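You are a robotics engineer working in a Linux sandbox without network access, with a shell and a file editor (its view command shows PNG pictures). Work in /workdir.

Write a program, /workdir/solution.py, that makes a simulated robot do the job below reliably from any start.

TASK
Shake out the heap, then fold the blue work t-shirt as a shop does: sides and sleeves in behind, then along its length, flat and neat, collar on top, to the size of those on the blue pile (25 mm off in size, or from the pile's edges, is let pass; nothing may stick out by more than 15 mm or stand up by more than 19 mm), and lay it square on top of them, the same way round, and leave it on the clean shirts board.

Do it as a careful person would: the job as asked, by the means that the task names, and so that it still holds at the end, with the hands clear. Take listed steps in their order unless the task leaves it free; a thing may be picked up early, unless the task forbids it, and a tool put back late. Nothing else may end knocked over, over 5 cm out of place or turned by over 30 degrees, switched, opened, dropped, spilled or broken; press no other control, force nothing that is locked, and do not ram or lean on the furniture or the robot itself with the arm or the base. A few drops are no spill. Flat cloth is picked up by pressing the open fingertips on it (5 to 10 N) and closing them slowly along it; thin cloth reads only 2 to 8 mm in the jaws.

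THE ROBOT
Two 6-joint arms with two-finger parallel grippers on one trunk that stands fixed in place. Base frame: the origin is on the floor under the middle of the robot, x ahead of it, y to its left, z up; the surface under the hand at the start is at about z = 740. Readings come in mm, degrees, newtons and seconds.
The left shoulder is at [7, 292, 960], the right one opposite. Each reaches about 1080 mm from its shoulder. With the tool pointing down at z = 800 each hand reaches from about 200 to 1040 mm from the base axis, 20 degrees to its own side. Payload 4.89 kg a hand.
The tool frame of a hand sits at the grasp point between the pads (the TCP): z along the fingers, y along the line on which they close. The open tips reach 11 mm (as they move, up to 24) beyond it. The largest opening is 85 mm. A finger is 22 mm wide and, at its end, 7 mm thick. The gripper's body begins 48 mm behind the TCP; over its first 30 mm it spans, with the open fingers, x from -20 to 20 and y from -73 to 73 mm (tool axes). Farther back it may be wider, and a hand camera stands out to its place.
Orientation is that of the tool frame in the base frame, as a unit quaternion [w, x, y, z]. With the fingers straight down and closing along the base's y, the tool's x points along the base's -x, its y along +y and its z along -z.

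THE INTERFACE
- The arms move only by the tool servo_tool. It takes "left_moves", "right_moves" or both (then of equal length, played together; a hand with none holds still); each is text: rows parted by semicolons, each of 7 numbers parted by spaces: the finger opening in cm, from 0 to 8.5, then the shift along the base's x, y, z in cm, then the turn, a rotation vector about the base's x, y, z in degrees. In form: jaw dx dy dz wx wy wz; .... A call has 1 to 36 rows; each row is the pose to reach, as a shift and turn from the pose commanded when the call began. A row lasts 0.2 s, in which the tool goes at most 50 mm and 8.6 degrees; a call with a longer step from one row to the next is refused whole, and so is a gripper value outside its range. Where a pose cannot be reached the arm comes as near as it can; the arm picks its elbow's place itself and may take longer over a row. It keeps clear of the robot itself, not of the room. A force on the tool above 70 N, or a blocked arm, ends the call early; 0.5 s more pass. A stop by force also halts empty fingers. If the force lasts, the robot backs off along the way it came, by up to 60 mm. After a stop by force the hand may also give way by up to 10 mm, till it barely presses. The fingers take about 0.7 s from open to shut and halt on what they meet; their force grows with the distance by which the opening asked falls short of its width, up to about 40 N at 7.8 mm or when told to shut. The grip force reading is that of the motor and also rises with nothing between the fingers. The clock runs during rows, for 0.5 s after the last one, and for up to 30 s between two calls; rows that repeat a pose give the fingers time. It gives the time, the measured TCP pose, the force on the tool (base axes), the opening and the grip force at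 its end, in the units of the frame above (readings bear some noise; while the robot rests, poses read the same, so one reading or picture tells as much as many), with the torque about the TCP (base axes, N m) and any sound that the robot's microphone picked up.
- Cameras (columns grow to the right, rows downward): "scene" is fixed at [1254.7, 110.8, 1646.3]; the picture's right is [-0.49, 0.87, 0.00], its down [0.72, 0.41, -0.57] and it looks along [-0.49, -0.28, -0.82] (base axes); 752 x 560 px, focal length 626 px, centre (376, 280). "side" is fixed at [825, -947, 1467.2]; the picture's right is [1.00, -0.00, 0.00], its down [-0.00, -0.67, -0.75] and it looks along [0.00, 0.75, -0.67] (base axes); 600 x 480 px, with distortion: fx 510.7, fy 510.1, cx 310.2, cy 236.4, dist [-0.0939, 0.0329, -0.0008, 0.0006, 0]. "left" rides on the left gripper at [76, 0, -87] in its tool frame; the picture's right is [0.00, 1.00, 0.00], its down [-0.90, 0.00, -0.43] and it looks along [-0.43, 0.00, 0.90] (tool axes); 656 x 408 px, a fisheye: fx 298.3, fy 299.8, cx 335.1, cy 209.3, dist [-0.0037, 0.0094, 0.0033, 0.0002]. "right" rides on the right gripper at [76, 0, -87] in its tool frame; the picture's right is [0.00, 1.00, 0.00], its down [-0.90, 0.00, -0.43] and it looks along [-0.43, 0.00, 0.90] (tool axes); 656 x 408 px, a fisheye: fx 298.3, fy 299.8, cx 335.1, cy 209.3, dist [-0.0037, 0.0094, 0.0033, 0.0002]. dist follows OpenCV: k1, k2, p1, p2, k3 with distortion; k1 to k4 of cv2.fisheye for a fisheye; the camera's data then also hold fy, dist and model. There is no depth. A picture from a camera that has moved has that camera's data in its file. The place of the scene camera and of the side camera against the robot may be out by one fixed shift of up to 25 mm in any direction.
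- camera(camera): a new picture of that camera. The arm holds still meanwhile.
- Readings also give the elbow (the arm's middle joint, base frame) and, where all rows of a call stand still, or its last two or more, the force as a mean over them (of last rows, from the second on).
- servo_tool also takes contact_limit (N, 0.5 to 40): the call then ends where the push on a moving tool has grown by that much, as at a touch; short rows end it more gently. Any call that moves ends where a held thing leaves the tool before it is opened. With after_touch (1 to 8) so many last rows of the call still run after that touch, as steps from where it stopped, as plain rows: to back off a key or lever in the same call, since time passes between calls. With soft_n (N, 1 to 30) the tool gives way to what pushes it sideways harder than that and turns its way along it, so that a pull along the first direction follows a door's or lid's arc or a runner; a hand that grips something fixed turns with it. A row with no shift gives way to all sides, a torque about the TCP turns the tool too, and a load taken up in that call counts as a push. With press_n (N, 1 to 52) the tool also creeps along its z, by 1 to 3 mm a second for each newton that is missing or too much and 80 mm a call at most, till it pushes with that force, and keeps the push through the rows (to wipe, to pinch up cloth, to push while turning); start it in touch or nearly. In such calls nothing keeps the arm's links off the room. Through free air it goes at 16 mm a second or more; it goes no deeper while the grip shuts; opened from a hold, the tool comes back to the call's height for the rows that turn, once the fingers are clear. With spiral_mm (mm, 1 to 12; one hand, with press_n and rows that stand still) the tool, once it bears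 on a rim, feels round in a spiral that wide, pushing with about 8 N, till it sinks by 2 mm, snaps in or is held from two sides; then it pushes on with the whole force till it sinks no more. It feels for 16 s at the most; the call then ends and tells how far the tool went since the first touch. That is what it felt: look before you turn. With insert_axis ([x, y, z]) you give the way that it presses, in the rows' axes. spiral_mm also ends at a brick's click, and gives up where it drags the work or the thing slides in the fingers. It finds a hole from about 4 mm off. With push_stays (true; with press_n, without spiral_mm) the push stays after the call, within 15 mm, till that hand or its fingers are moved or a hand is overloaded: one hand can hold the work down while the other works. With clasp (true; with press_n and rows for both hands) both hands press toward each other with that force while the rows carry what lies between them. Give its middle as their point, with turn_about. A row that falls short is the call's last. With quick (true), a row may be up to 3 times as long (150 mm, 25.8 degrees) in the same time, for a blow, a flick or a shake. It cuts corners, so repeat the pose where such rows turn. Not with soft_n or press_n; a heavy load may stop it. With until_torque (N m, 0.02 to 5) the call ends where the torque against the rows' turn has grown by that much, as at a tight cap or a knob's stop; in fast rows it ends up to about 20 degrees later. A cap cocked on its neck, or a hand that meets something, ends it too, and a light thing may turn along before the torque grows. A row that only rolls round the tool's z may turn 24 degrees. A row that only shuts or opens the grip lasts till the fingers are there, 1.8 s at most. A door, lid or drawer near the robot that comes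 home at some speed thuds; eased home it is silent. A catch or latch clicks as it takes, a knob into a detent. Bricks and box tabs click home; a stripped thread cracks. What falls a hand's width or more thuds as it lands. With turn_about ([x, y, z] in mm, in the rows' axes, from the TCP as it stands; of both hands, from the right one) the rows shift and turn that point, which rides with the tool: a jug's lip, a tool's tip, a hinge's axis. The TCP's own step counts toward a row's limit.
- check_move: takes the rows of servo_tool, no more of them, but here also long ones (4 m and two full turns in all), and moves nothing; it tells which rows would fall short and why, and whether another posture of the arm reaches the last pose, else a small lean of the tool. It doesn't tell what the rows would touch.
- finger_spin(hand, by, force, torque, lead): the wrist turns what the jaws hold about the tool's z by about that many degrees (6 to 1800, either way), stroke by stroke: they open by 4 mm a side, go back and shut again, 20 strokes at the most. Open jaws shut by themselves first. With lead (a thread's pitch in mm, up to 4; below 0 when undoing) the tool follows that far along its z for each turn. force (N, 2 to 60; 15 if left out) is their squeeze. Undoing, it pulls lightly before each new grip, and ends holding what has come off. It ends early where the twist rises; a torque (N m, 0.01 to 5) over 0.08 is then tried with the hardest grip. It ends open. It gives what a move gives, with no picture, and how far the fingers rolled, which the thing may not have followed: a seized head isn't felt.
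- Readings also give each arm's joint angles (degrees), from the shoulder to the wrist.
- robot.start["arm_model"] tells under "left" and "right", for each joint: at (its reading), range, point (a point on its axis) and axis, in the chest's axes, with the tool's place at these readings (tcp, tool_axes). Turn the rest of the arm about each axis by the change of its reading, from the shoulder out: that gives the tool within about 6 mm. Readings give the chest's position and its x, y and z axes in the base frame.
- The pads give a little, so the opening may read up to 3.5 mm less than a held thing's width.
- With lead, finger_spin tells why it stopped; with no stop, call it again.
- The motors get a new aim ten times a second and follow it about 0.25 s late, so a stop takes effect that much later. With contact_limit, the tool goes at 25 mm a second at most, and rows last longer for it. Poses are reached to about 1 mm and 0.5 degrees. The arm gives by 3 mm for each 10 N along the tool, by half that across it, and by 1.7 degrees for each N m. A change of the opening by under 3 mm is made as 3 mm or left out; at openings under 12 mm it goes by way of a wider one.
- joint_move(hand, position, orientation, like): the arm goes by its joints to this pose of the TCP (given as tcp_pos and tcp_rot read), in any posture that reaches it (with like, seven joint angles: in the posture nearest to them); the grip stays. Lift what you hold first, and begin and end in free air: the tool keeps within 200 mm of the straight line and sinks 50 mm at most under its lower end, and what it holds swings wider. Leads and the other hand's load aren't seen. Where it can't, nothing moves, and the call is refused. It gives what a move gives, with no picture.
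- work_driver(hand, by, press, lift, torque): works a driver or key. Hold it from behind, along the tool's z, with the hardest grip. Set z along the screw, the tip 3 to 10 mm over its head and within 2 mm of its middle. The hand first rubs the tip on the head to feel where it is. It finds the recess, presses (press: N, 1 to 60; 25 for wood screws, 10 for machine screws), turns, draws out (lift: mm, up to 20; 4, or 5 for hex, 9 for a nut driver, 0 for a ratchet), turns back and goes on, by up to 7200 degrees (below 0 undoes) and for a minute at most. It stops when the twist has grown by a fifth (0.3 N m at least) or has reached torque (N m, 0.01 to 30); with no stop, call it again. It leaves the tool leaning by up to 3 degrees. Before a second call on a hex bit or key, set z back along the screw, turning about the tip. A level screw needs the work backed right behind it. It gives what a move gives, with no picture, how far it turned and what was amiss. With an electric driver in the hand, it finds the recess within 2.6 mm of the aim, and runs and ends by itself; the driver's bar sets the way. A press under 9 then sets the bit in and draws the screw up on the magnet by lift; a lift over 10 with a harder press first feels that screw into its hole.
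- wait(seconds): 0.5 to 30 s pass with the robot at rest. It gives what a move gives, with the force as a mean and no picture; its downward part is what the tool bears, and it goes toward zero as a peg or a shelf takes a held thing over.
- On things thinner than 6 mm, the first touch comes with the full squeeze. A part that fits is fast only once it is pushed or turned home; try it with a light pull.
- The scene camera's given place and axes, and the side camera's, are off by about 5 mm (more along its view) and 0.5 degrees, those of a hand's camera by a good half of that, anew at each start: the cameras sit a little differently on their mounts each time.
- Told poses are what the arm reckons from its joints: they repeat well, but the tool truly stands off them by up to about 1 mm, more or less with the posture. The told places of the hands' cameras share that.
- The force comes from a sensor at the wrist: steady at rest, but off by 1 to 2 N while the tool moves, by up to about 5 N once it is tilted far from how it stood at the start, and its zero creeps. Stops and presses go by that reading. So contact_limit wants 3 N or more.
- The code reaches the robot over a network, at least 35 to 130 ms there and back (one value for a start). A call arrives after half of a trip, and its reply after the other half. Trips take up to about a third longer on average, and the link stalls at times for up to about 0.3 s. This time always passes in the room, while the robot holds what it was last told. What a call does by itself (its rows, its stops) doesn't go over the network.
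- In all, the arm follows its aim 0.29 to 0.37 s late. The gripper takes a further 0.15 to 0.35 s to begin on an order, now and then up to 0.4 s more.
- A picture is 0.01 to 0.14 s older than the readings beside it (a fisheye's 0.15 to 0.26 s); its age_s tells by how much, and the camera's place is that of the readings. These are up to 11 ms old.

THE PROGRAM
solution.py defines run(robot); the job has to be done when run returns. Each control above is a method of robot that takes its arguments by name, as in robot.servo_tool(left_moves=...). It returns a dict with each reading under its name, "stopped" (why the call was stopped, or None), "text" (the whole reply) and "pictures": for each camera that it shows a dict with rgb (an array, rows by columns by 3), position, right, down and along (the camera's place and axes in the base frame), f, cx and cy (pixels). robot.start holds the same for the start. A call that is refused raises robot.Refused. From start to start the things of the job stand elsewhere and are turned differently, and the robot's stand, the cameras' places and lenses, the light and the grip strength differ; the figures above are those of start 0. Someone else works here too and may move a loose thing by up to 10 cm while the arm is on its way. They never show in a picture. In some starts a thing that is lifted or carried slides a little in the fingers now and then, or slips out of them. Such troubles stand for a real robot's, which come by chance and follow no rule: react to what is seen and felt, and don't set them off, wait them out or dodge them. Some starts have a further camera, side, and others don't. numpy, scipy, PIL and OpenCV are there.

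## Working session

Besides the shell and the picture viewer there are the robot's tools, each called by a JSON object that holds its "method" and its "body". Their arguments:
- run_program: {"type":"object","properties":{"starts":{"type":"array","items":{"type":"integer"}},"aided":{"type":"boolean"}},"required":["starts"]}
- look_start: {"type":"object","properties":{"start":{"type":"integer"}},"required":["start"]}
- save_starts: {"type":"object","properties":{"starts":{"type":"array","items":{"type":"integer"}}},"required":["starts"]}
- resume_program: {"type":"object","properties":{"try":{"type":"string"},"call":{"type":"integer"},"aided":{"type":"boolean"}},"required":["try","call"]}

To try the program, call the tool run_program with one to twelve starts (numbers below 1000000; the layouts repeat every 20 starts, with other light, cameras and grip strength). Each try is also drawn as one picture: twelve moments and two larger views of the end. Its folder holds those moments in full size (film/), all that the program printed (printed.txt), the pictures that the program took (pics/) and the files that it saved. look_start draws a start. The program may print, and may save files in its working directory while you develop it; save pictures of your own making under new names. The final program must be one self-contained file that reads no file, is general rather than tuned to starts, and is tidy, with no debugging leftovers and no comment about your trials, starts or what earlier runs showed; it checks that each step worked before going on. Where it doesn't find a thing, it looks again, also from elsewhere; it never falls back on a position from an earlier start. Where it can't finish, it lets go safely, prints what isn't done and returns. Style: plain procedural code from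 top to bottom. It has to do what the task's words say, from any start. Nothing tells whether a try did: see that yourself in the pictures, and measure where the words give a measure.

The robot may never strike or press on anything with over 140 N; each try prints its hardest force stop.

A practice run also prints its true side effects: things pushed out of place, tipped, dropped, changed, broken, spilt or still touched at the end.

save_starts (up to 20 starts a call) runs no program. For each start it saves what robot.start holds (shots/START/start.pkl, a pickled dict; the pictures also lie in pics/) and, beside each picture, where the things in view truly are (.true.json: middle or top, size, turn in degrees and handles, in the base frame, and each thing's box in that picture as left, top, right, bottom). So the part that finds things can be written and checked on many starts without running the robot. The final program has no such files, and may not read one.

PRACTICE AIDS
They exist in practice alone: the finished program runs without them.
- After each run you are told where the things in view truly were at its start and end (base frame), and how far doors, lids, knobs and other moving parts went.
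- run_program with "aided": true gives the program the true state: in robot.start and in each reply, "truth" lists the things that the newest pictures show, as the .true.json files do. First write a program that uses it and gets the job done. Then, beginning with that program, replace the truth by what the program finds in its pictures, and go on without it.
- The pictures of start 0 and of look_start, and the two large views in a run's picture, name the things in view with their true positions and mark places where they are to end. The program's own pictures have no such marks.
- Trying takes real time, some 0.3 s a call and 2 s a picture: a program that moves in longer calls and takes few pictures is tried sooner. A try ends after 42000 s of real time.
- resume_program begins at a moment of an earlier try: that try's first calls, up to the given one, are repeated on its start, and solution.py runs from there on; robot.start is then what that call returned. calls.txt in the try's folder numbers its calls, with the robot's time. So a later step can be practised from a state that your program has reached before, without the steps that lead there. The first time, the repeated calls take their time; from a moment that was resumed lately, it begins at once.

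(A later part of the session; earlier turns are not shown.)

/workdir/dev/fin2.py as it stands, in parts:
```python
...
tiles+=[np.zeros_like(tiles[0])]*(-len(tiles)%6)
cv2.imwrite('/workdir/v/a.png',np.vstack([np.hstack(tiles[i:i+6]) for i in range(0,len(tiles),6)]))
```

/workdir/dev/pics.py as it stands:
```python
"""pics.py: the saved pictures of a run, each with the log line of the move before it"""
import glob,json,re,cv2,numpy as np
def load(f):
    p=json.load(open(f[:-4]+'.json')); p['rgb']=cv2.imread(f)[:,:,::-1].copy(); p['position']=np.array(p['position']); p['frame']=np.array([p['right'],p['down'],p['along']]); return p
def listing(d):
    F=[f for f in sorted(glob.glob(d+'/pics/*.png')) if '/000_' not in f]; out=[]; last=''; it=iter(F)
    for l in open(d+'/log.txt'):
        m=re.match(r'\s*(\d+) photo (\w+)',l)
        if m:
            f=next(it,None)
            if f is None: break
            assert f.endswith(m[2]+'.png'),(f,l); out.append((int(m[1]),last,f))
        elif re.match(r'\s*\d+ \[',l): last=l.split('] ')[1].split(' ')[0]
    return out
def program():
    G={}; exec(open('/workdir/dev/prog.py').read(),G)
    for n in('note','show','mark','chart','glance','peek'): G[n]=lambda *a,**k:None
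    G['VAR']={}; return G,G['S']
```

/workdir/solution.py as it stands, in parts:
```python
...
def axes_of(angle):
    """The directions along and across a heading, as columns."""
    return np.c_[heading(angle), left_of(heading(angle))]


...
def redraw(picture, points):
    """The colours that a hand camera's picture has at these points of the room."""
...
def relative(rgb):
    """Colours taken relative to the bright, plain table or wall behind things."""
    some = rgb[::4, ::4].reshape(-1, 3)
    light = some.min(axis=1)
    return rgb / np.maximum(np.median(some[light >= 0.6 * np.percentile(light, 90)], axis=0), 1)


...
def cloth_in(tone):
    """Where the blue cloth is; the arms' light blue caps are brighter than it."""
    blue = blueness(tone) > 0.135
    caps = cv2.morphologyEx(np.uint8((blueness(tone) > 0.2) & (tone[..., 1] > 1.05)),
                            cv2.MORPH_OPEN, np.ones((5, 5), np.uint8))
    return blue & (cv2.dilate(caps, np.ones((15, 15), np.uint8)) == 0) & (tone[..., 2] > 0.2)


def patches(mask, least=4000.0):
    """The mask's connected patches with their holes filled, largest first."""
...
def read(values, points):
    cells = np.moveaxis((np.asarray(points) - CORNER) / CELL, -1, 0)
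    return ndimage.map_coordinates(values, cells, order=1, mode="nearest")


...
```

```bash
cd /workdir; grep -E -A1 "stack heights|own |slide|  pat " /tmp/w/p_start3/log.txt | grep -v "check_stack>" | cut -c1-200; grep -B3 " own " /tmp/w/p_start3/log.txt | cut -c1-200; ls /tmp/w/p_start3 | tr '\n' ' '
```

```text
      slide -2.0
 79 [   71s t=124.2] stack_shirt>fold_onto_pile>move  l:[793,-351,74,-8,28,-29] F[-0.1,0.3,-0.2] w3.0 g38 r:[561,-318,74,11,2,14] F[0.1,0.4,-0.3] w3.0 g38
--
      pat [-168.  117.]
--
      pat [-123.  117.]
--
      pat [-145.   72.]
--
      stack heights [48.21948242 57.96472168 73.07208252 86.36547852 91.32897949] rim 41.0
      pat [ -10. -115.]
--
      stack heights [48.21948242 57.96472168 73.07208252 86.36547852 91.32897949] rim 41.0
      pat [ -10. -115.]
--
      stack heights [48.21948242 57.96472168 73.07208252 86.36547852 91.32897949] rim 41.0
      pat [ -10. -115.]
--
      stack heights [48.21948242 57.96472168 73.07208252 86.36547852 91.32897949] rim 41.0
132 [   77s t=170.7] note_outline>see_pile>move {'quick': True} l:[605,400,440,0,20,0] F[0.0,0.0,0.0] w85.0 g0 r:[674,-196,410,90,0,0] F[0.0,0.0,0.0] w85.0 g0
--
      own [[0]] rim [-195. -144.] [180. 177.] outline [-3.  14.3  2. ]
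      SETBACK the shirt does not lie on the pile with its front up
133 photo right
         T [[627,-68,791],[745,-92,791],[656,-118,791],[709,-99,794],[694,35,779]] 0 831 [676, -170, 795] [0]
      pile 48 [ 679.3 -152.7] 84.9 392 324 [ 674.7674  -202.34802]
      own [[0]] rim [-195. -144.] [180. 177.] outline [-3.  14.3  2. ]
high03_012.png high12_054.png high18_098.png high19_109.png high20_120.png high21_131.png log.txt map01_002.png map02_004.png map04_012.png map05_015.png map06_020.png map07_025.png map08_030.png map09_035.png map10_041.png map11_046.png map13_056.png map14_062.png map15_068.png map16_073.png map17_079.png map22_131.png map23_133.png map24_142.png map25_148.png map26_154.png map27_157.png map32_185.png map33_189.png map43_231.png tip28_169.png tip29_171.png tip30_179.png tip31_181.png tip34_199.png tip35_201.png tip36_203.png tip37_211.png tip38_213.png tip39_215.png tip40_223.png tip41_225.png tip42_227.png 
```

```bash
cd /workdir; grep -v '# DBG' dev/prog.py > solution.py; cp solution.py dev/final_A.py; python3 -c "
import solution; print(solution.run)"; sed -n '/^def fold_onto_pile/,/^def put_down/p' solution.py
```

```text
<function run at 0x7fabb90282c0>
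def fold_onto_pile(strip):
    """Pinch the shirt's edges at the fold and draw it along, so that the hem end rolls under the
    chest. Over the pile it is carried high and laid down, so as not to drag the top shirt along.
    If that one slides all the same, the fold follows it; returns by how much."""
    az = azimuth(-strip.axis) - 90
    pinch(left=(strip.grips["left"], az, PINCH, -8), right=(strip.grips["right"], az + 19, PINCH, 20))
    end = S.pile.middle + axes_of(S.pile.yaw) @ (12 - S.size[0] / 2, -2)
    way = np.linalg.norm(end - strip.centre)
    paths = {hand: [] for hand in HANDS}
    for gone, height, toe, dodge in ((10, 40, 1, 3), (90, 115, 1, 22), (250, 120, 0.8, 16),
                                     (way - 180, S.top + 180, 0.3, 15), (way - 85, S.top + 90, 0, 14),
                                     (way - 45, S.top + 50, 0, 14), (way, S.top + 26, 0, 14)):
        share = gone / way
        angle = share * (S.pile.yaw - 91 - az)
        for hand, twist, lean in (("left", 0, -8 * toe * heading(az)),
                                  ("right", 19, 10 * toe * heading(az) - dodge * strip.axis)):
            arm = axes_of(angle) @ (strip.grips[hand] - strip.centre)
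            place = strip.centre + share * (end - strip.centre) + arm
            paths[hand].append(spot(*place, height, az + twist + angle, lean))
    move(35, rest=2, **{hand: path[:-1] for hand, path in paths.items()})
    slide = top_shirt_slide()
    move(35, **{hand: [changed(path[-1], np.r_[-slide * heading(S.pile.yaw), 0])] for hand, path in paths.items()})
    let_go(*HANDS, opening=30)
    move(60, left=[changed(here("left"), 90 * Z), over_table(400)], right=[changed(here("right"), 90 * Z)])
    return slide


def pat(along, across):
    """Press the stacked shirt down gently, this far from the pile's middle."""
    place = S.pile.middle + axes_of(S.pile.yaw) @ np.clip((along, across), 28 - S.size / 2, S.size / 2 - 28)
    move(70, right=[spot(*place, S.top + up, S.pile.yaw, jaw=24) for up in (95, 55)])
    send({"right": [(24, 0, 0, -down, 0, 0, 0) for down in (30, 60)]}, contact_limit=7)
    move(right=[changed(here("right"), 70 * Z)])


def check_stack(slide):
    """Pat down the pinched corner and whatever else stands up, and measure the shirt against the
    pile, whose top shirt has slid by so much."""
    pile = S.pile
    for back, inward in ((28, 28), (73, 28), (51, 73)):
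        pat(back - S.size[0] / 2, S.size[1] / 2 - inward)
    for pats in range(4):
        points, heights = see_relief("right", pile.middle, pile.yaw, S.size + 80, S.rim + np.arange(0.0, 90, 2))
        level = np.median(heights)
        if pats == 3 or heights.max() - min(level, S.top + 20) < 12.5:
            break
        high = (points[heights > heights.max() - 3] - pile.middle) @ axes_of(pile.yaw)
        pat(*high[np.linalg.norm(high - np.median(high, axis=0), axis=1).argmin()])
    stack = note_outline(level - 10)
    rim = (rim_of(stack.patch) - pile.middle) @ axes_of(pile.yaw)
    rise, overhang = heights.max() - level, np.maximum(rim - S.size / 2, -rim - S.size / 2 - (slide, 0)).max()
    print(f"On the pile the shirt stands up by {rise:.0f} mm and overhangs by {overhang:.0f} mm at most.")
    if level < S.rim + 17 or stack.print is None or (stack.print - pile.middle) @ heading(pile.yaw) > 0:
        raise Setback("the shirt does not lie on the pile with its front up")
    if rise > 19:
        raise Setback("the shirt does not lie flat")
    if overhang > 22:
        raise Setback("the shirt does not lie square on the pile")


# ---------------------------------------------------------------- the job

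def put_down():
```

{"method": "run_program", "body": {"starts": [300,301,302,303,304,305,306,307,308,309,310,311]}}

```text
start 300: the program ran to its end; ended at 318 s after 154 calls; force stops 0; side effects: none; picture: runs/021_start300/film.png
truly, at the start (base frame, mm): clean shirts board top [945.0, -379.0, 781.0], turned -76.0 degrees; blue work t-shirt middle [823.0, 37.0, 784.0], its own corners (two of the hem, then the upper outer ends) [[917.0, 45.0, 743.0], [813.0, 19.0, 742.0], [904.0, 162.0, 752.0], [892.0, -22.0, 741.0]], the middle of its top edge [714.0, 69.0, 744.0], 12% lying open
truly, at the end (base frame, mm): clean shirts board top [940.0, -372.0, 781.0], turned -75.0 degrees; blue work t-shirt middle [907.0, -381.0, 800.0], its own corners (two of the hem, then the upper outer ends) [[1020.0, -314.0, 795.0], [1036.0, -376.0, 797.0], [952.0, -304.0, 797.0], [1008.0, -421.0, 806.0]], the middle of its top edge [1091.0, -335.0, 790.0], 30% lying open; folded work t-shirt middle [930.0, -371.0, 778.0], turned -73.0 degrees; folded work t-shirt middle [946.0, -373.0, 758.0], turned -76.0 degrees; clean shirts board middle [940.0, -372.0, 744.0], turned -75.0 degrees
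On the pile the shirt stands up by 8 mm and overhangs by 11 mm at most.
The shirt lies folded on the pile.

start 301: the program ran to its end; ended at 427 s after 203 calls; force stops 0; side effects: none; picture: runs/021_start301/film.png
truly, at the start (base frame, mm): clean shirts board top [890.0, -368.0, 781.0], turned -105.0 degrees; blue work t-shirt middle [807.0, 83.0, 784.0], its own corners (two of the hem, then the upper outer ends) [[713.0, 75.0, 743.0], [817.0, 101.0, 742.0], [726.0, -42.0, 752.0], [738.0, 142.0, 741.0]], the middle of its top edge [916.0, 51.0, 744.0], 12% lying open; folded work t-shirt middle [883.0, -362.0, 778.0], turned -103.0 degrees; folded work t-shirt middle [895.0, -368.0, 758.0], turned -106.0 degrees; clean shirts board middle [890.0, -368.0, 744.0], turned -105.0 degrees
truly, at the end (base frame, mm): clean shirts board top [888.0, -365.0, 781.0], turned -104.0 degrees; blue work t-shirt middle [871.0, -367.0, 800.0], its own corners (two of the hem, then the upper outer ends) [[990.0, -327.0, 794.0], [978.0, -466.0, 798.0], [940.0, -364.0, 795.0], [946.0, -441.0, 812.0]], the middle of its top edge [1056.0, -410.0, 790.0], 31% lying open; folded work t-shirt middle [880.0, -360.0, 778.0], turned -103.0 degrees; folded work t-shirt middle [893.0, -367.0, 758.0], turned -105.0 degrees; clean shirts board middle [888.0, -365.0, 744.0], turned -104.0 degrees
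On the pile the shirt stands up by 8 mm and overhangs by 9 mm at most.
The shirt lies folded on the pile.

start 302: the program ran to its end; ended at 308 s after 143 calls; force stops 0; side effects: none; picture: runs/021_start302/film.png
truly, at the start (base frame, mm): clean shirts board top [898.0, -384.0, 781.0], turned -74.0 degrees; blue work t-shirt middle [823.0, 37.0, 784.0], its own corners (two of the hem, then the upper outer ends) [[917.0, 45.0, 743.0], [813.0, 19.0, 742.0], [904.0, 162.0, 752.0], [892.0, -22.0, 741.0]], the middle of its top edge [714.0, 69.0, 744.0], 12% lying open
truly, at the end (base frame, mm): clean shirts board top [895.0, -382.0, 781.0], turned -74.0 degrees; blue work t-shirt middle [870.0, -381.0, 801.0], its own corners (two of the hem, then the upper outer ends) [[974.0, -302.0, 796.0], [1017.0, -412.0, 798.0], [909.0, -333.0, 795.0], [961.0, -411.0, 806.0]], the middle of its top edge [1048.0, -323.0, 790.0], 30% lying open; folded work t-shirt middle [886.0, -381.0, 778.0], turned -73.0 degrees; folded work t-shirt middle [901.0, -383.0, 758.0], turned -76.0 degrees; clean shirts board middle [895.0, -382.0, 744.0], turned -74.0 degrees
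On the pile the shirt stands up by 8 mm and overhangs by 16 mm at most.
The shirt lies folded on the pile.

start 303: the program ran to its end; ended at 302 s after 143 calls; force stops 0; side effects: none; picture: runs/021_start303/film.png
truly, at the start (base frame, mm): clean shirts board top [909.0, -339.0, 781.0], turned -74.0 degrees; blue work t-shirt middle [823.0, 37.0, 784.0], its own corners (two of the hem, then the upper outer ends) [[917.0, 45.0, 743.0], [813.0, 19.0, 742.0], [904.0, 162.0, 752.0], [892.0, -22.0, 741.0]], the middle of its top edge [714.0, 69.0, 744.0], 12% lying open; folded work t-shirt middle [900.0, -337.0, 778.0], turned -73.0 degrees; folded work t-shirt middle [915.0, -340.0, 758.0], turned -75.0 degrees; clean shirts board middle [909.0, -339.0, 744.0], turned -74.0 degrees
truly, at the end (base frame, mm): clean shirts board top [909.0, -336.0, 781.0], turned -74.0 degrees; blue work t-shirt middle [880.0, -337.0, 799.0], its own corners (two of the hem, then the upper outer ends) [[990.0, -258.0, 795.0], [1021.0, -368.0, 797.0], [929.0, -277.0, 798.0], [973.0, -372.0, 808.0]], the middle of its top edge [1055.0, -275.0, 790.0], 30% lying open; folded work t-shirt middle [899.0, -335.0, 778.0], turned -73.0 degrees; folded work t-shirt middle [914.0, -338.0, 758.0], turned -76.0 degrees; clean shirts board middle [909.0, -336.0, 744.0], turned -74.0 degrees
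On the pile the shirt stands up by 10 mm and overhangs by 17 mm at most.
The shirt lies folded on the pile.

start 304: the program ran to its end; ended at 349 s after 155 calls; force stops 0; side effects: none; picture: runs/021_start304/film.png
truly, at the start (base frame, mm): clean shirts board top [940.0, -388.0, 781.0], turned -79.0 degrees; blue work t-shirt middle [823.0, 37.0, 784.0], its own corners (two of the hem, then the upper outer ends) [[917.0, 45.0, 743.0], [813.0, 19.0, 742.0], [904.0, 162.0, 752.0], [892.0, -22.0, 741.0]], the middle of its top edge [714.0, 69.0, 744.0], 12% lying open; folded work t-shirt middle [932.0, -385.0, 778.0], turned -77.0 degrees
truly, at the end (base frame, mm): clean shirts board top [941.0, -377.0, 781.0], turned -76.0 degrees; blue work t-shirt middle [909.0, -379.0, 800.0], its own corners (two of the hem, then the upper outer ends) [[1025.0, -316.0, 795.0], [1046.0, -382.0, 798.0], [949.0, -312.0, 798.0], [1006.0, -419.0, 813.0]], the middle of its top edge [1093.0, -332.0, 790.0], 30% lying open; folded work t-shirt middle [932.0, -375.0, 778.0], turned -75.0 degrees; folded work t-shirt middle [948.0, -376.0, 758.0], turned -78.0 degrees; clean shirts board middle [941.0, -377.0, 744.0], turned -76.0 degrees
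On the pile the shirt stands up by 8 mm and overhangs by 8 mm at most.
The shirt lies folded on the pile.

start 305: the program ran to its end; ended at 390 s after 178 calls; force stops 0; side effects: none; picture: runs/021_start305/film.png
truly, at the start (base frame, mm): clean shirts board top [900.0, -350.0, 781.0], turned -76.0 degrees; blue work t-shirt middle [807.0, 83.0, 784.0], its own corners (two of the hem, then the upper outer ends) [[713.0, 75.0, 743.0], [817.0, 101.0, 742.0], [726.0, -42.0, 752.0], [738.0, 142.0, 741.0]], the middle of its top edge [916.0, 51.0, 744.0], 12% lying open; folded work t-shirt middle [891.0, -348.0, 778.0], turned -74.0 degrees; folded work t-shirt middle [906.0, -349.0, 758.0], turned -77.0 degrees; clean shirts board middle [900.0, -350.0, 744.0], turned -76.0 degrees
truly, at the end (base frame, mm): clean shirts board top [895.0, -348.0, 781.0], turned -75.0 degrees; blue work t-shirt middle [875.0, -347.0, 800.0], its own corners (two of the hem, then the upper outer ends) [[989.0, -270.0, 793.0], [1004.0, -353.0, 798.0], [931.0, -289.0, 797.0], [970.0, -381.0, 806.0]], the middle of its top edge [1055.0, -293.0, 790.0], 30% lying open; folded work t-shirt middle [886.0, -347.0, 778.0], turned -74.0 degrees; folded work t-shirt middle [901.0, -348.0, 758.0], turned -77.0 degrees; clean shirts board middle [895.0, -348.0, 744.0], turned -75.0 degrees
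On the pile the shirt stands up by 10 mm and overhangs by 9 mm at most.
The shirt lies folded on the pile.

start 306: the program ran to its end; ended at 374 s after 174 calls; force stops 0; side effects: none; picture: runs/021_start306/film.png
truly, at the start (base frame, mm): clean shirts board top [923.0, -352.0, 781.0], turned -81.0 degrees; blue work t-shirt middle [807.0, 83.0, 784.0], its own corners (two of the hem, then the upper outer ends) [[713.0, 75.0, 743.0], [817.0, 101.0, 742.0], [726.0, -42.0, 752.0], [738.0, 142.0, 741.0]], the middle of its top edge [916.0, 51.0, 744.0], 12% lying open
truly, at the end (base frame, mm): clean shirts board top [922.0, -349.0, 781.0], turned -81.0 degrees; blue work t-shirt middle [893.0, -353.0, 800.0], its own corners (two of the hem, then the upper outer ends) [[1013.0, -297.0, 795.0], [1015.0, -374.0, 798.0], [940.0, -294.0, 798.0], [987.0, -398.0, 806.0]], the middle of its top edge [1082.0, -324.0, 790.0], 30% lying open; folded work t-shirt middle [912.0, -347.0, 778.0], turned -80.0 degrees; folded work t-shirt middle [928.0, -344.0, 758.0], turned -82.0 degrees; clean shirts board middle [922.0, -349.0, 744.0], turned -81.0 degrees
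On the pile the shirt stands up by 10 mm and overhangs by 5 mm at most.
The shirt lies folded on the pile.

start 307: the program ran to its end; ended at 404 s after 182 calls; force stops 0; side effects: none; picture: runs/021_start307/film.png
truly, at the start (base frame, mm): clean shirts board top [941.0, -344.0, 781.0], turned -99.0 degrees; blue work t-shirt middle [807.0, 83.0, 784.0], its own corners (two of the hem, then the upper outer ends) [[713.0, 75.0, 743.0], [817.0, 101.0, 742.0], [726.0, -42.0, 752.0], [738.0, 142.0, 741.0]], the middle of its top edge [916.0, 51.0, 744.0], 12% lying open
truly, at the end (base frame, mm): clean shirts board top [941.0, -345.0, 781.0], turned -98.0 degrees; blue work t-shirt middle [913.0, -351.0, 800.0], its own corners (two of the hem, then the upper outer ends) [[1042.0, -274.0, 802.0], [1027.0, -416.0, 798.0], [981.0, -336.0, 793.0], [989.0, -418.0, 807.0]], the middle of its top edge [1104.0, -390.0, 790.0], 31% lying open; folded work t-shirt middle [934.0, -340.0, 778.0], turned -97.0 degrees; folded work t-shirt middle [949.0, -353.0, 758.0], turned -100.0 degrees; clean shirts board middle [941.0, -345.0, 744.0], turned -98.0 degrees
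On the pile the shirt stands up by 10 mm and overhangs by 22 mm at most.
The shirt lies folded on the pile.

start 308: the program ran to its end; ended at 363 s after 166 calls; force stops 0; side effects: none; picture: runs/021_start308/film.png
truly, at the start (base frame, mm): clean shirts board top [859.0, -427.0, 781.0], turned -80.0 degrees; blue work t-shirt middle [807.0, 83.0, 784.0], its own corners (two of the hem, then the upper outer ends) [[713.0, 75.0, 743.0], [817.0, 101.0, 742.0], [726.0, -42.0, 752.0], [738.0, 142.0, 741.0]], the middle of its top edge [916.0, 51.0, 744.0], 12% lying open; folded work t-shirt middle [850.0, -424.0, 778.0], turned -79.0 degrees; folded work t-shirt middle [866.0, -422.0, 758.0], turned -81.0 degrees; clean shirts board middle [859.0, -427.0, 744.0], turned -80.0 degrees
truly, at the end (base frame, mm): clean shirts board top [857.0, -425.0, 781.0], turned -79.0 degrees; blue work t-shirt middle [831.0, -436.0, 799.0], its own corners (two of the hem, then the upper outer ends) [[942.0, -376.0, 794.0], [958.0, -443.0, 799.0], [889.0, -375.0, 797.0], [923.0, -452.0, 801.0]], the middle of its top edge [1023.0, -413.0, 790.0], 31% lying open; folded work t-shirt middle [848.0, -424.0, 778.0], turned -78.0 degrees; folded work t-shirt middle [864.0, -422.0, 758.0], turned -80.0 degrees; clean shirts board middle [857.0, -425.0, 744.0], turned -79.0 degrees
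On the pile the shirt stands up by 12 mm and overhangs by 16 mm at most.
The shirt lies folded on the pile.

start 309: the program ran to its end; ended at 421 s after 202 calls; force stops 0; side effects: none; picture: runs/021_start309/film.png
truly, at the start (base frame, mm): clean shirts board top [919.0, -438.0, 781.0], turned -102.0 degrees; blue work t-shirt middle [807.0, 83.0, 784.0], its own corners (two of the hem, then the upper outer ends) [[713.0, 75.0, 743.0], [817.0, 101.0, 742.0], [726.0, -42.0, 752.0], [738.0, 142.0, 741.0]], the middle of its top edge [916.0, 51.0, 744.0], 12% lying open; folded work t-shirt middle [912.0, -432.0, 778.0], turned -100.0 degrees; folded work t-shirt middle [926.0, -442.0, 758.0], turned -103.0 degrees; clean shirts board middle [919.0, -438.0, 744.0], turned -102.0 degrees
truly, at the end (base frame, mm): clean shirts board top [918.0, -431.0, 781.0], turned -101.0 degrees; blue work t-shirt middle [903.0, -437.0, 800.0], its own corners (two of the hem, then the upper outer ends) [[1038.0, -314.0, 813.0], [1016.0, -521.0, 799.0], [959.0, -424.0, 795.0], [974.0, -513.0, 804.0]], the middle of its top edge [1089.0, -499.0, 790.0], 31% lying open; folded work t-shirt middle [911.0, -425.0, 778.0], turned -100.0 degrees; folded work t-shirt middle [925.0, -435.0, 758.0], turned -103.0 degrees; clean shirts board middle [918.0, -431.0, 744.0], turned -101.0 degrees
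On the pile the shirt stands up by 14 mm and overhangs by 19 mm at most.
The shirt lies folded on the pile.

start 310: the program ran to its end; ended at 305 s after 143 calls; force stops 0; side effects: none; picture: runs/021_start310/film.png
truly, at the start (base frame, mm): clean shirts board top [920.0, -336.0, 781.0], turned -85.0 degrees; blue work t-shirt middle [823.0, 37.0, 784.0], its own corners (two of the hem, then the upper outer ends) [[917.0, 45.0, 743.0], [813.0, 19.0, 742.0], [904.0, 162.0, 752.0], [892.0, -22.0, 741.0]], the middle of its top edge [714.0, 69.0, 744.0], 12% lying open
truly, at the end (base frame, mm): clean shirts board top [916.0, -332.0, 781.0], turned -85.0 degrees; blue work t-shirt middle [891.0, -329.0, 799.0], its own corners (two of the hem, then the upper outer ends) [[987.0, -214.0, 798.0], [1019.0, -383.0, 797.0], [956.0, -295.0, 793.0], [985.0, -367.0, 806.0]], the middle of its top edge [1092.0, -311.0, 790.0], 33% lying open; folded work t-shirt middle [907.0, -329.0, 778.0], turned -84.0 degrees; folded work t-shirt middle [924.0, -328.0, 758.0], turned -86.0 degrees; clean shirts board middle [916.0, -332.0, 744.0], turned -85.0 degrees
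On the pile the shirt stands up by 10 mm and overhangs by 13 mm at most.
The shirt lies folded on the pile.

start 311: the program ran to its end; ended at 334 s after 144 calls; force stops 0; side effects: none; picture: runs/021_start311/film.png
truly, at the start (base frame, mm): clean shirts board top [864.0, -339.0, 781.0], turned -89.0 degrees; blue work t-shirt middle [823.0, 37.0, 784.0], its own corners (two of the hem, then the upper outer ends) [[917.0, 45.0, 743.0], [813.0, 19.0, 742.0], [904.0, 162.0, 752.0], [892.0, -22.0, 741.0]], the middle of its top edge [714.0, 69.0, 744.0], 12% lying open; folded work t-shirt middle [856.0, -335.0, 778.0], turned -88.0 degrees; folded work t-shirt middle [873.0, -340.0, 758.0], turned -90.0 degrees; clean shirts board middle [864.0, -339.0, 744.0], turned -89.0 degrees
truly, at the end (base frame, mm): clean shirts board top [858.0, -332.0, 781.0], turned -89.0 degrees; blue work t-shirt middle [833.0, -327.0, 800.0], its own corners (two of the hem, then the upper outer ends) [[945.0, -291.0, 795.0], [958.0, -360.0, 798.0], [898.0, -275.0, 797.0], [924.0, -365.0, 804.0]], the middle of its top edge [1023.0, -330.0, 790.0], 30% lying open; folded work t-shirt middle [850.0, -328.0, 778.0], turned -88.0 degrees; folded work t-shirt middle [867.0, -333.0, 758.0], turned -90.0 degrees; clean shirts board middle [858.0, -332.0, 744.0], turned -89.0 degrees
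On the pile the shirt stands up by 12 mm and overhangs by 12 mm at most.
The shirt lies folded on the pile.
```

```bash
cd /workdir; cmp solution.py dev/final_A.py && echo same; cat > dev/truth021.py <<'E'
# start: shirt middle, own corners, neck, top shirt (x,y,yaw), board (x,y,yaw) at the end, board at the start
T={
300:([907,-381],[[1020,-314,795],[1036,-376,797],[952,-304,797],[1008,-421,806]],[1091,-335],[930,-371,-73],[940,-372,-75],[945,-379,-76]),
301:([871,-367],[[990,-327,794],[978,-466,798],[940,-364,795],[946,-441,812]],[1056,-410],[880,-360,-103],[888,-365,-104],[890,-368,-105]),
302:([870,-381],[[974,-302,796],[1017,-412,798],[909,-333,795],[961,-411,806]],[1048,-323],[886,-381,-73],[895,-382,-74],[898,-384,-74]),
303:([880,-337],[[990,-258,795],[1021,-368,797],[929,-277,798],[973,-372,808]],[1055,-275],[899,-335,-73],[909,-336,-74],[909,-339,-74]),
304:([909,-379],[[1025,-316,795],[1046,-382,798],[949,-312,798],[1006,-419,813]],[1093,-332],[932,-375,-75],[941,-377,-76],[940,-388,-79]),
305:([875,-347],[[989,-270,793],[1004,-353,798],[931,-289,797],[970,-381,806]],[1055,-293],[886,-347,-74],[895,-348,-75],[900,-350,-76]),
306:([893,-353],[[1013,-297,795],[1015,-374,798],[940,-294,798],[987,-398,806]],[1082,-324],[912,-347,-80],[922,-349,-81],[923,-352,-81]),
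307:([913,-351],[[1042,-274,802],[1027,-416,798],[981,-336,793],[989,-418,807]],[1104,-390],[934,-340,-97],[941,-345,-98],[941,-344,-99]),
308:([831,-436],[[942,-376,794],[958,-443,799],[889,-375,797],[923,-452,801]],[1023,-413],[848,-424,-78],[857,-425,-79],[859,-427,-80]),
309:([903,-437],[[1038,-314,813],[1016,-521,799],[959,-424,795],[974,-513,804]],[1089,-499],[911,-425,-100],[918,-431,-101],[919,-438,-102]),
310:([891,-329],[[987,-214,798],[1019,-383,797],[956,-295,793],[985,-367,806]],[1092,-311],[907,-329,-84],[916,-332,-85],[920,-336,-85]),
311:([833,-327],[[945,-291,795],[958,-360,798],[898,-275,797],[924,-365,804]],[1023,-330],[850,-328,-88],[858,-332,-89],[864,-339,-89])}
E
cat > dev/judge.py <<'E'
"""judge.py RUN: last overhead picture of each unaided try against the true pile, and the height map from its last close views"""
import sys; sys.path.insert(0,'/workdir/dev')
from pics import *
G,S=program(); globals().update({k:v for k,v in G.items() if not k.startswith('__')})
R=sys.argv[1]; exec(open(f'/workdir/dev/truth{R}.py').read()); tiles=[]
for k,(mid,own,neck,top,board,board0) in T.items():
    d=f'/workdir/runs/{R}_start{k}'; F=[f for f in sorted(glob.glob(d+'/pics/*_right.png'))]
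    A=axes_of(top[2]+90); loc=lambda p:(np.array(p,float)[...,:2]-top[:2])@A
    p=load(F[-1]); along,across=np.meshgrid(np.arange(235,-236,-1.),np.arange(195,-196,-1.),indexing='ij')
    rgb=redraw(p,np.dstack([top[:2]+np.dstack([along,across])@A.T,np.full(along.shape,798.)]))
    tone=relative(rgb); m=patches(cloth_in(tone)&(tone[...,2]>.55))[0]
    t=np.ascontiguousarray(np.uint8(np.clip(rgb[...,::-1]*200/np.percentile(rgb[m][:,2],90),0,255)))
    cv2.rectangle(t,(195-143,235-186),(195+143,235+186),(0,255,0),1)
    for q in list(loc(own))+[loc(neck)]: cv2.circle(t,(int(195-q[1]),int(235-q[0])),3,(255,255,255),-1)
    print(k,'mid',loc(mid).round(),'neck',loc(neck).round(),'own',np.c_[loc(own),np.array(own)[:,2]].round().astype(int).tolist(),'outline along',along[m].min(),along[m].max(),'across',across[m].min(),across[m].max(),'board',np.subtract(board,board0),'top on board',loc(board).round())
    cv2.putText(t,str(k),(3,20),0,.7,(0,0,255),2); tiles.append(t)
tiles+=[np.zeros_like(tiles[0])]*(-len(tiles)%4)
cv2.imwrite('/workdir/v/a.png',np.vstack([np.hstack(tiles[i:i+4]) for i in range(0,len(tiles),4)]))
E
python3 dev/judge.py 021
```

```text
same
300 mid [-25.  -3.] neck [164. -13.] own [[103, 28, 795], [100, -36, 797], [41, 58, 797], [60, -71, 806]] outline along -194.0 187.0 across -146.0 145.0 board [-5  7  1] top on board [ 9. -4.]
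301 mid [-7. -9.] neck [183.  -9.] own [[100, 57, 794], [119, -81, 798], [59, 10, 795], [83, -64, 812]] outline along -184.0 197.0 across -152.0 147.0 board [-2  3  1] top on board [ 9. -3.]
302 mid [-15.   5.] neck [172.   8.] own [[107, 50, 796], [116, -68, 798], [36, 39, 795], [63, -51, 806]] outline along -184.0 188.0 across -139.0 156.0 board [-3  2  0] top on board [ 8. -4.]
303 mid [-19.   4.] neck [167.  12.] own [[110, 47, 795], [107, -67, 797], [46, 47, 798], [60, -57, 808]] outline along -186.0 185.0 across -135.0 155.0 board [0 3 0] top on board [ 9. -4.]
304 mid [-23.   2.] neck [167.  -0.] own [[105, 33, 795], [108, -36, 798], [33, 56, 798], [60, -62, 813]] outline along -194.0 185.0 across -138.0 147.0 board [ 1 11  3] top on board [ 8. -4.]
305 mid [-11.   3.] neck [177.   5.] own [[120, 46, 793], [112, -38, 798], [59, 43, 797], [71, -56, 806]] outline along -184.0 198.0 across -141.0 149.0 board [-5  2  1] top on board [ 8. -3.]
306 mid [-20.  -3.] neck [171.  -7.] own [[108, 32, 795], [97, -44, 798], [37, 47, 798], [65, -63, 806]] outline along -189.0 191.0 across -144.0 149.0 board [-1  3  0] top on board [10. -4.]
307 mid [-20. -13.] neck [175. -29.] own [[99, 79, 802], [102, -64, 798], [46, 10, 793], [64, -71, 807]] outline along -195.0 189.0 across -174.0 135.0 board [ 0 -1  1] top on board [ 8. -4.]
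308 mid [-19.  -8.] neck [173. -26.] own [[102, 27, 794], [104, -41, 799], [50, 39, 797], [68, -43, 801]] outline along -192.0 193.0 across -157.0 138.0 board [-2  2  1] top on board [ 9. -3.]
309 mid [ -6. -13.] neck [188. -42.] own [[106, 131, 813], [120, -76, 799], [47, 9, 795], [77, -76, 804]] outline along -182.0 197.0 across -161.0 154.0 board [-1  7  1] top on board [ 8. -5.]
310 mid [-16.   2.] neck [186.  -1.] own [[92, 106, 798], [106, -65, 797], [52, 29, 793], [74, -46, 806]] outline along -190.0 205.0 across -156.0 156.0 board [-4  4  0] top on board [ 9. -4.]
311 mid [-17.   2.] neck [173.  -8.] own [[96, 34, 795], [107, -36, 798], [50, 51, 797], [73, -40, 804]] outline along -188.0 191.0 across -143.0 156.0 board [-6  7  0] top on board [ 8. -4.]
```

View /workdir/v/a.png

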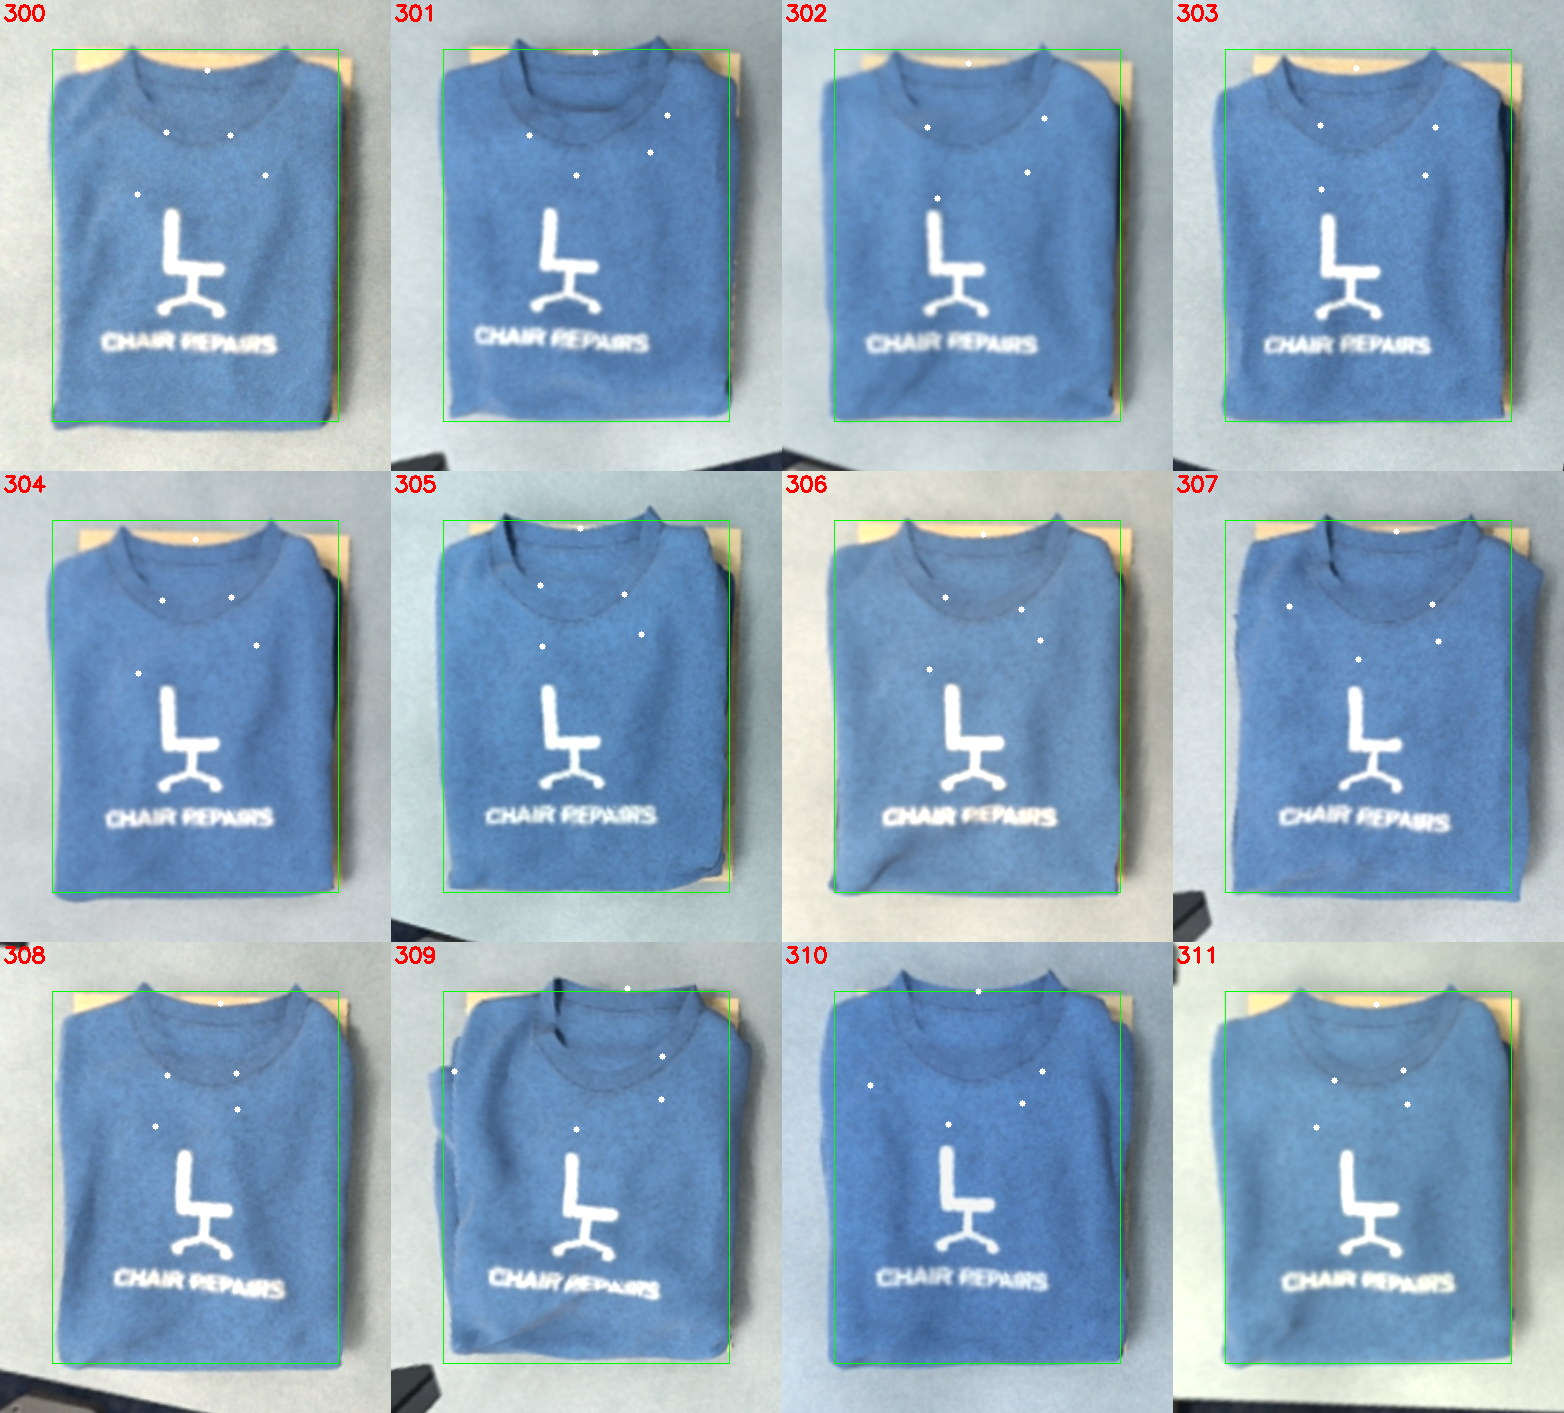

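```bash
cd /workdir; for k in 307 309 304; do echo $k; ls runs/021_start$k/pics/*.png | xargs -n1 basename | tr '\n' ' '; echo; done; cat dev/mont.py; cat runs/021_start309/printed.txt
```

```text
307
000_left.png 000_right.png 000_scene.png 000_side.png 002_right.png 004_right.png 007_right.png 009_right.png 011_right.png 013_right.png 016_left.png 017_right.png 026_left.png 028_left.png 040_right.png 042_right.png 053_left.png 068_left.png 069_right.png 081_left.png 082_right.png 096_left.png 097_right.png 103_right.png 109_left.png 110_right.png 112_left.png 114_left.png 116_left.png 119_left.png 121_right.png 130_right.png 138_right.png 146_right.png 151_right.png 159_right.png 174_right.png 176_right.png 178_right.png 180_right.png 186_right.png 188_right.png 190_right.png 192_right.png 194_right.png 202_right.png 210_right.png 218_right.png 
309
000_left.png 000_right.png 000_scene.png 000_side.png 002_right.png 004_right.png 007_right.png 009_right.png 012_right.png 014_right.png 016_left.png 017_right.png 026_left.png 029_left.png 040_right.png 042_right.png 053_left.png 069_left.png 070_right.png 082_left.png 083_right.png 095_left.png 096_right.png 102_right.png 109_left.png 110_right.png 112_left.png 114_left.png 116_left.png 118_left.png 121_right.png 129_right.png 137_right.png 146_right.png 151_right.png 157_right.png 173_right.png 175_right.png 177_right.png 179_right.png 185_right.png 187_right.png 189_right.png 191_right.png 197_right.png 199_right.png 201_right.png 203_right.png 208_right.png 210_right.png 213_right.png 215_right.png 217_right.png 225_right.png 233_right.png 240_right.png 
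304
000_left.png 000_right.png 000_scene.png 000_side.png 002_right.png 005_right.png 007_right.png 009_right.png 012_right.png 014_right.png 017_left.png 018_right.png 027_left.png 030_left.png 041_right.png 043_right.png 055_left.png 069_left.png 070_right.png 082_left.png 083_right.png 092_right.png 098_left.png 099_right.png 101_left.png 103_left.png 106_left.png 108_left.png 110_right.png 119_right.png 127_right.png 133_right.png 139_right.png 155_right.png 157_right.png 159_right.png 161_right.png 167_right.png 169_right.png 171_right.png 173_right.png 175_right.png 183_right.png 191_right.png 
import sys,cv2,numpy as np,glob
def mont(files,out,cols=4,w=450,rot=False):
    ims=[]
    for f in files:
        im=cv2.imread(f) if isinstance(f,str) else f
        if rot: im=np.ascontiguousarray(np.rot90(im,rot))
        im=cv2.resize(im,(w,int(im.shape[0]*w/im.shape[1])),interpolation=cv2.INTER_AREA)
        if isinstance(f,str): cv2.putText(im,f.replace('runs/','').replace('pics/','').replace('film/','').replace('.png','').replace('_start','s'),(3,12),0,.42,(0,0,255),1)
        ims.append(im)
    H=max(i.shape[0] for i in ims); ims=[np.pad(i,((0,H-i.shape[0]),(0,0),(0,0))) for i in ims]
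    while len(ims)%cols: ims.append(ims[0]*0)
    cv2.imwrite(out,np.vstack([np.hstack(ims[k:k+cols]) for k in range(0,len(ims),cols)]))
if __name__=='__main__':
    mont(sys.argv[5:],sys.argv[1],int(sys.argv[2]),int(sys.argv[3]),int(sys.argv[4]))
On the pile the shirt stands up by 14 mm and overhangs by 19 mm at most.
The shirt lies folded on the pile.
## shirt geometry (fitted): hem 475, length 650 from collar chord; (lateral,down): neck pt (78,0), shoulder seam (208,65), sleeve tip (372,177), cuff low (288,293), armpit (225,265). truth sleeve corner is 30 mm in from tip.
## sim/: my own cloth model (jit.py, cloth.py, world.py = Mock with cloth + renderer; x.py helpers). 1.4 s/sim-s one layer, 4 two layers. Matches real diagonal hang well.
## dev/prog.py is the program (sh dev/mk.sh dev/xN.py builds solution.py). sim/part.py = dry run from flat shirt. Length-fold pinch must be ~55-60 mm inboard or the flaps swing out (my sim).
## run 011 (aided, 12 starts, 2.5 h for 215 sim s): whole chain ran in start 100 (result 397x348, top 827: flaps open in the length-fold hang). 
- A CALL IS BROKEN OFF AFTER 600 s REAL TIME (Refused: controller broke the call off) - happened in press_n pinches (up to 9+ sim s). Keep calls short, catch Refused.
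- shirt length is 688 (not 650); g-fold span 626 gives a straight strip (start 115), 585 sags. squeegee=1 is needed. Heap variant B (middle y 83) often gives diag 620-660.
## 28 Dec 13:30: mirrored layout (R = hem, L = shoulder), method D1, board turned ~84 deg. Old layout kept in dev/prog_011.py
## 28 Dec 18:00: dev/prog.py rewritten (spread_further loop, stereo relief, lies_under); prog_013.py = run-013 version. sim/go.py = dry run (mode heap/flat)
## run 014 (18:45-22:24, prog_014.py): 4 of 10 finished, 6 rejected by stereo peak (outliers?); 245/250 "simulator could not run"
## run 015 started 22:57 (prog_015.py, x11.py)
## run 016 started 02:20 29 Dec (prog_016.py, x12.py): B nominal + forced faults
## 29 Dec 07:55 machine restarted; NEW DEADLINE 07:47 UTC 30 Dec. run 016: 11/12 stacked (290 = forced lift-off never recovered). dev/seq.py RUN
## 15:00 batch A = dev/final_A.py (grep -v '# DBG' dev/prog.py), unaided, starts 300-311 -> runs/021_*
```

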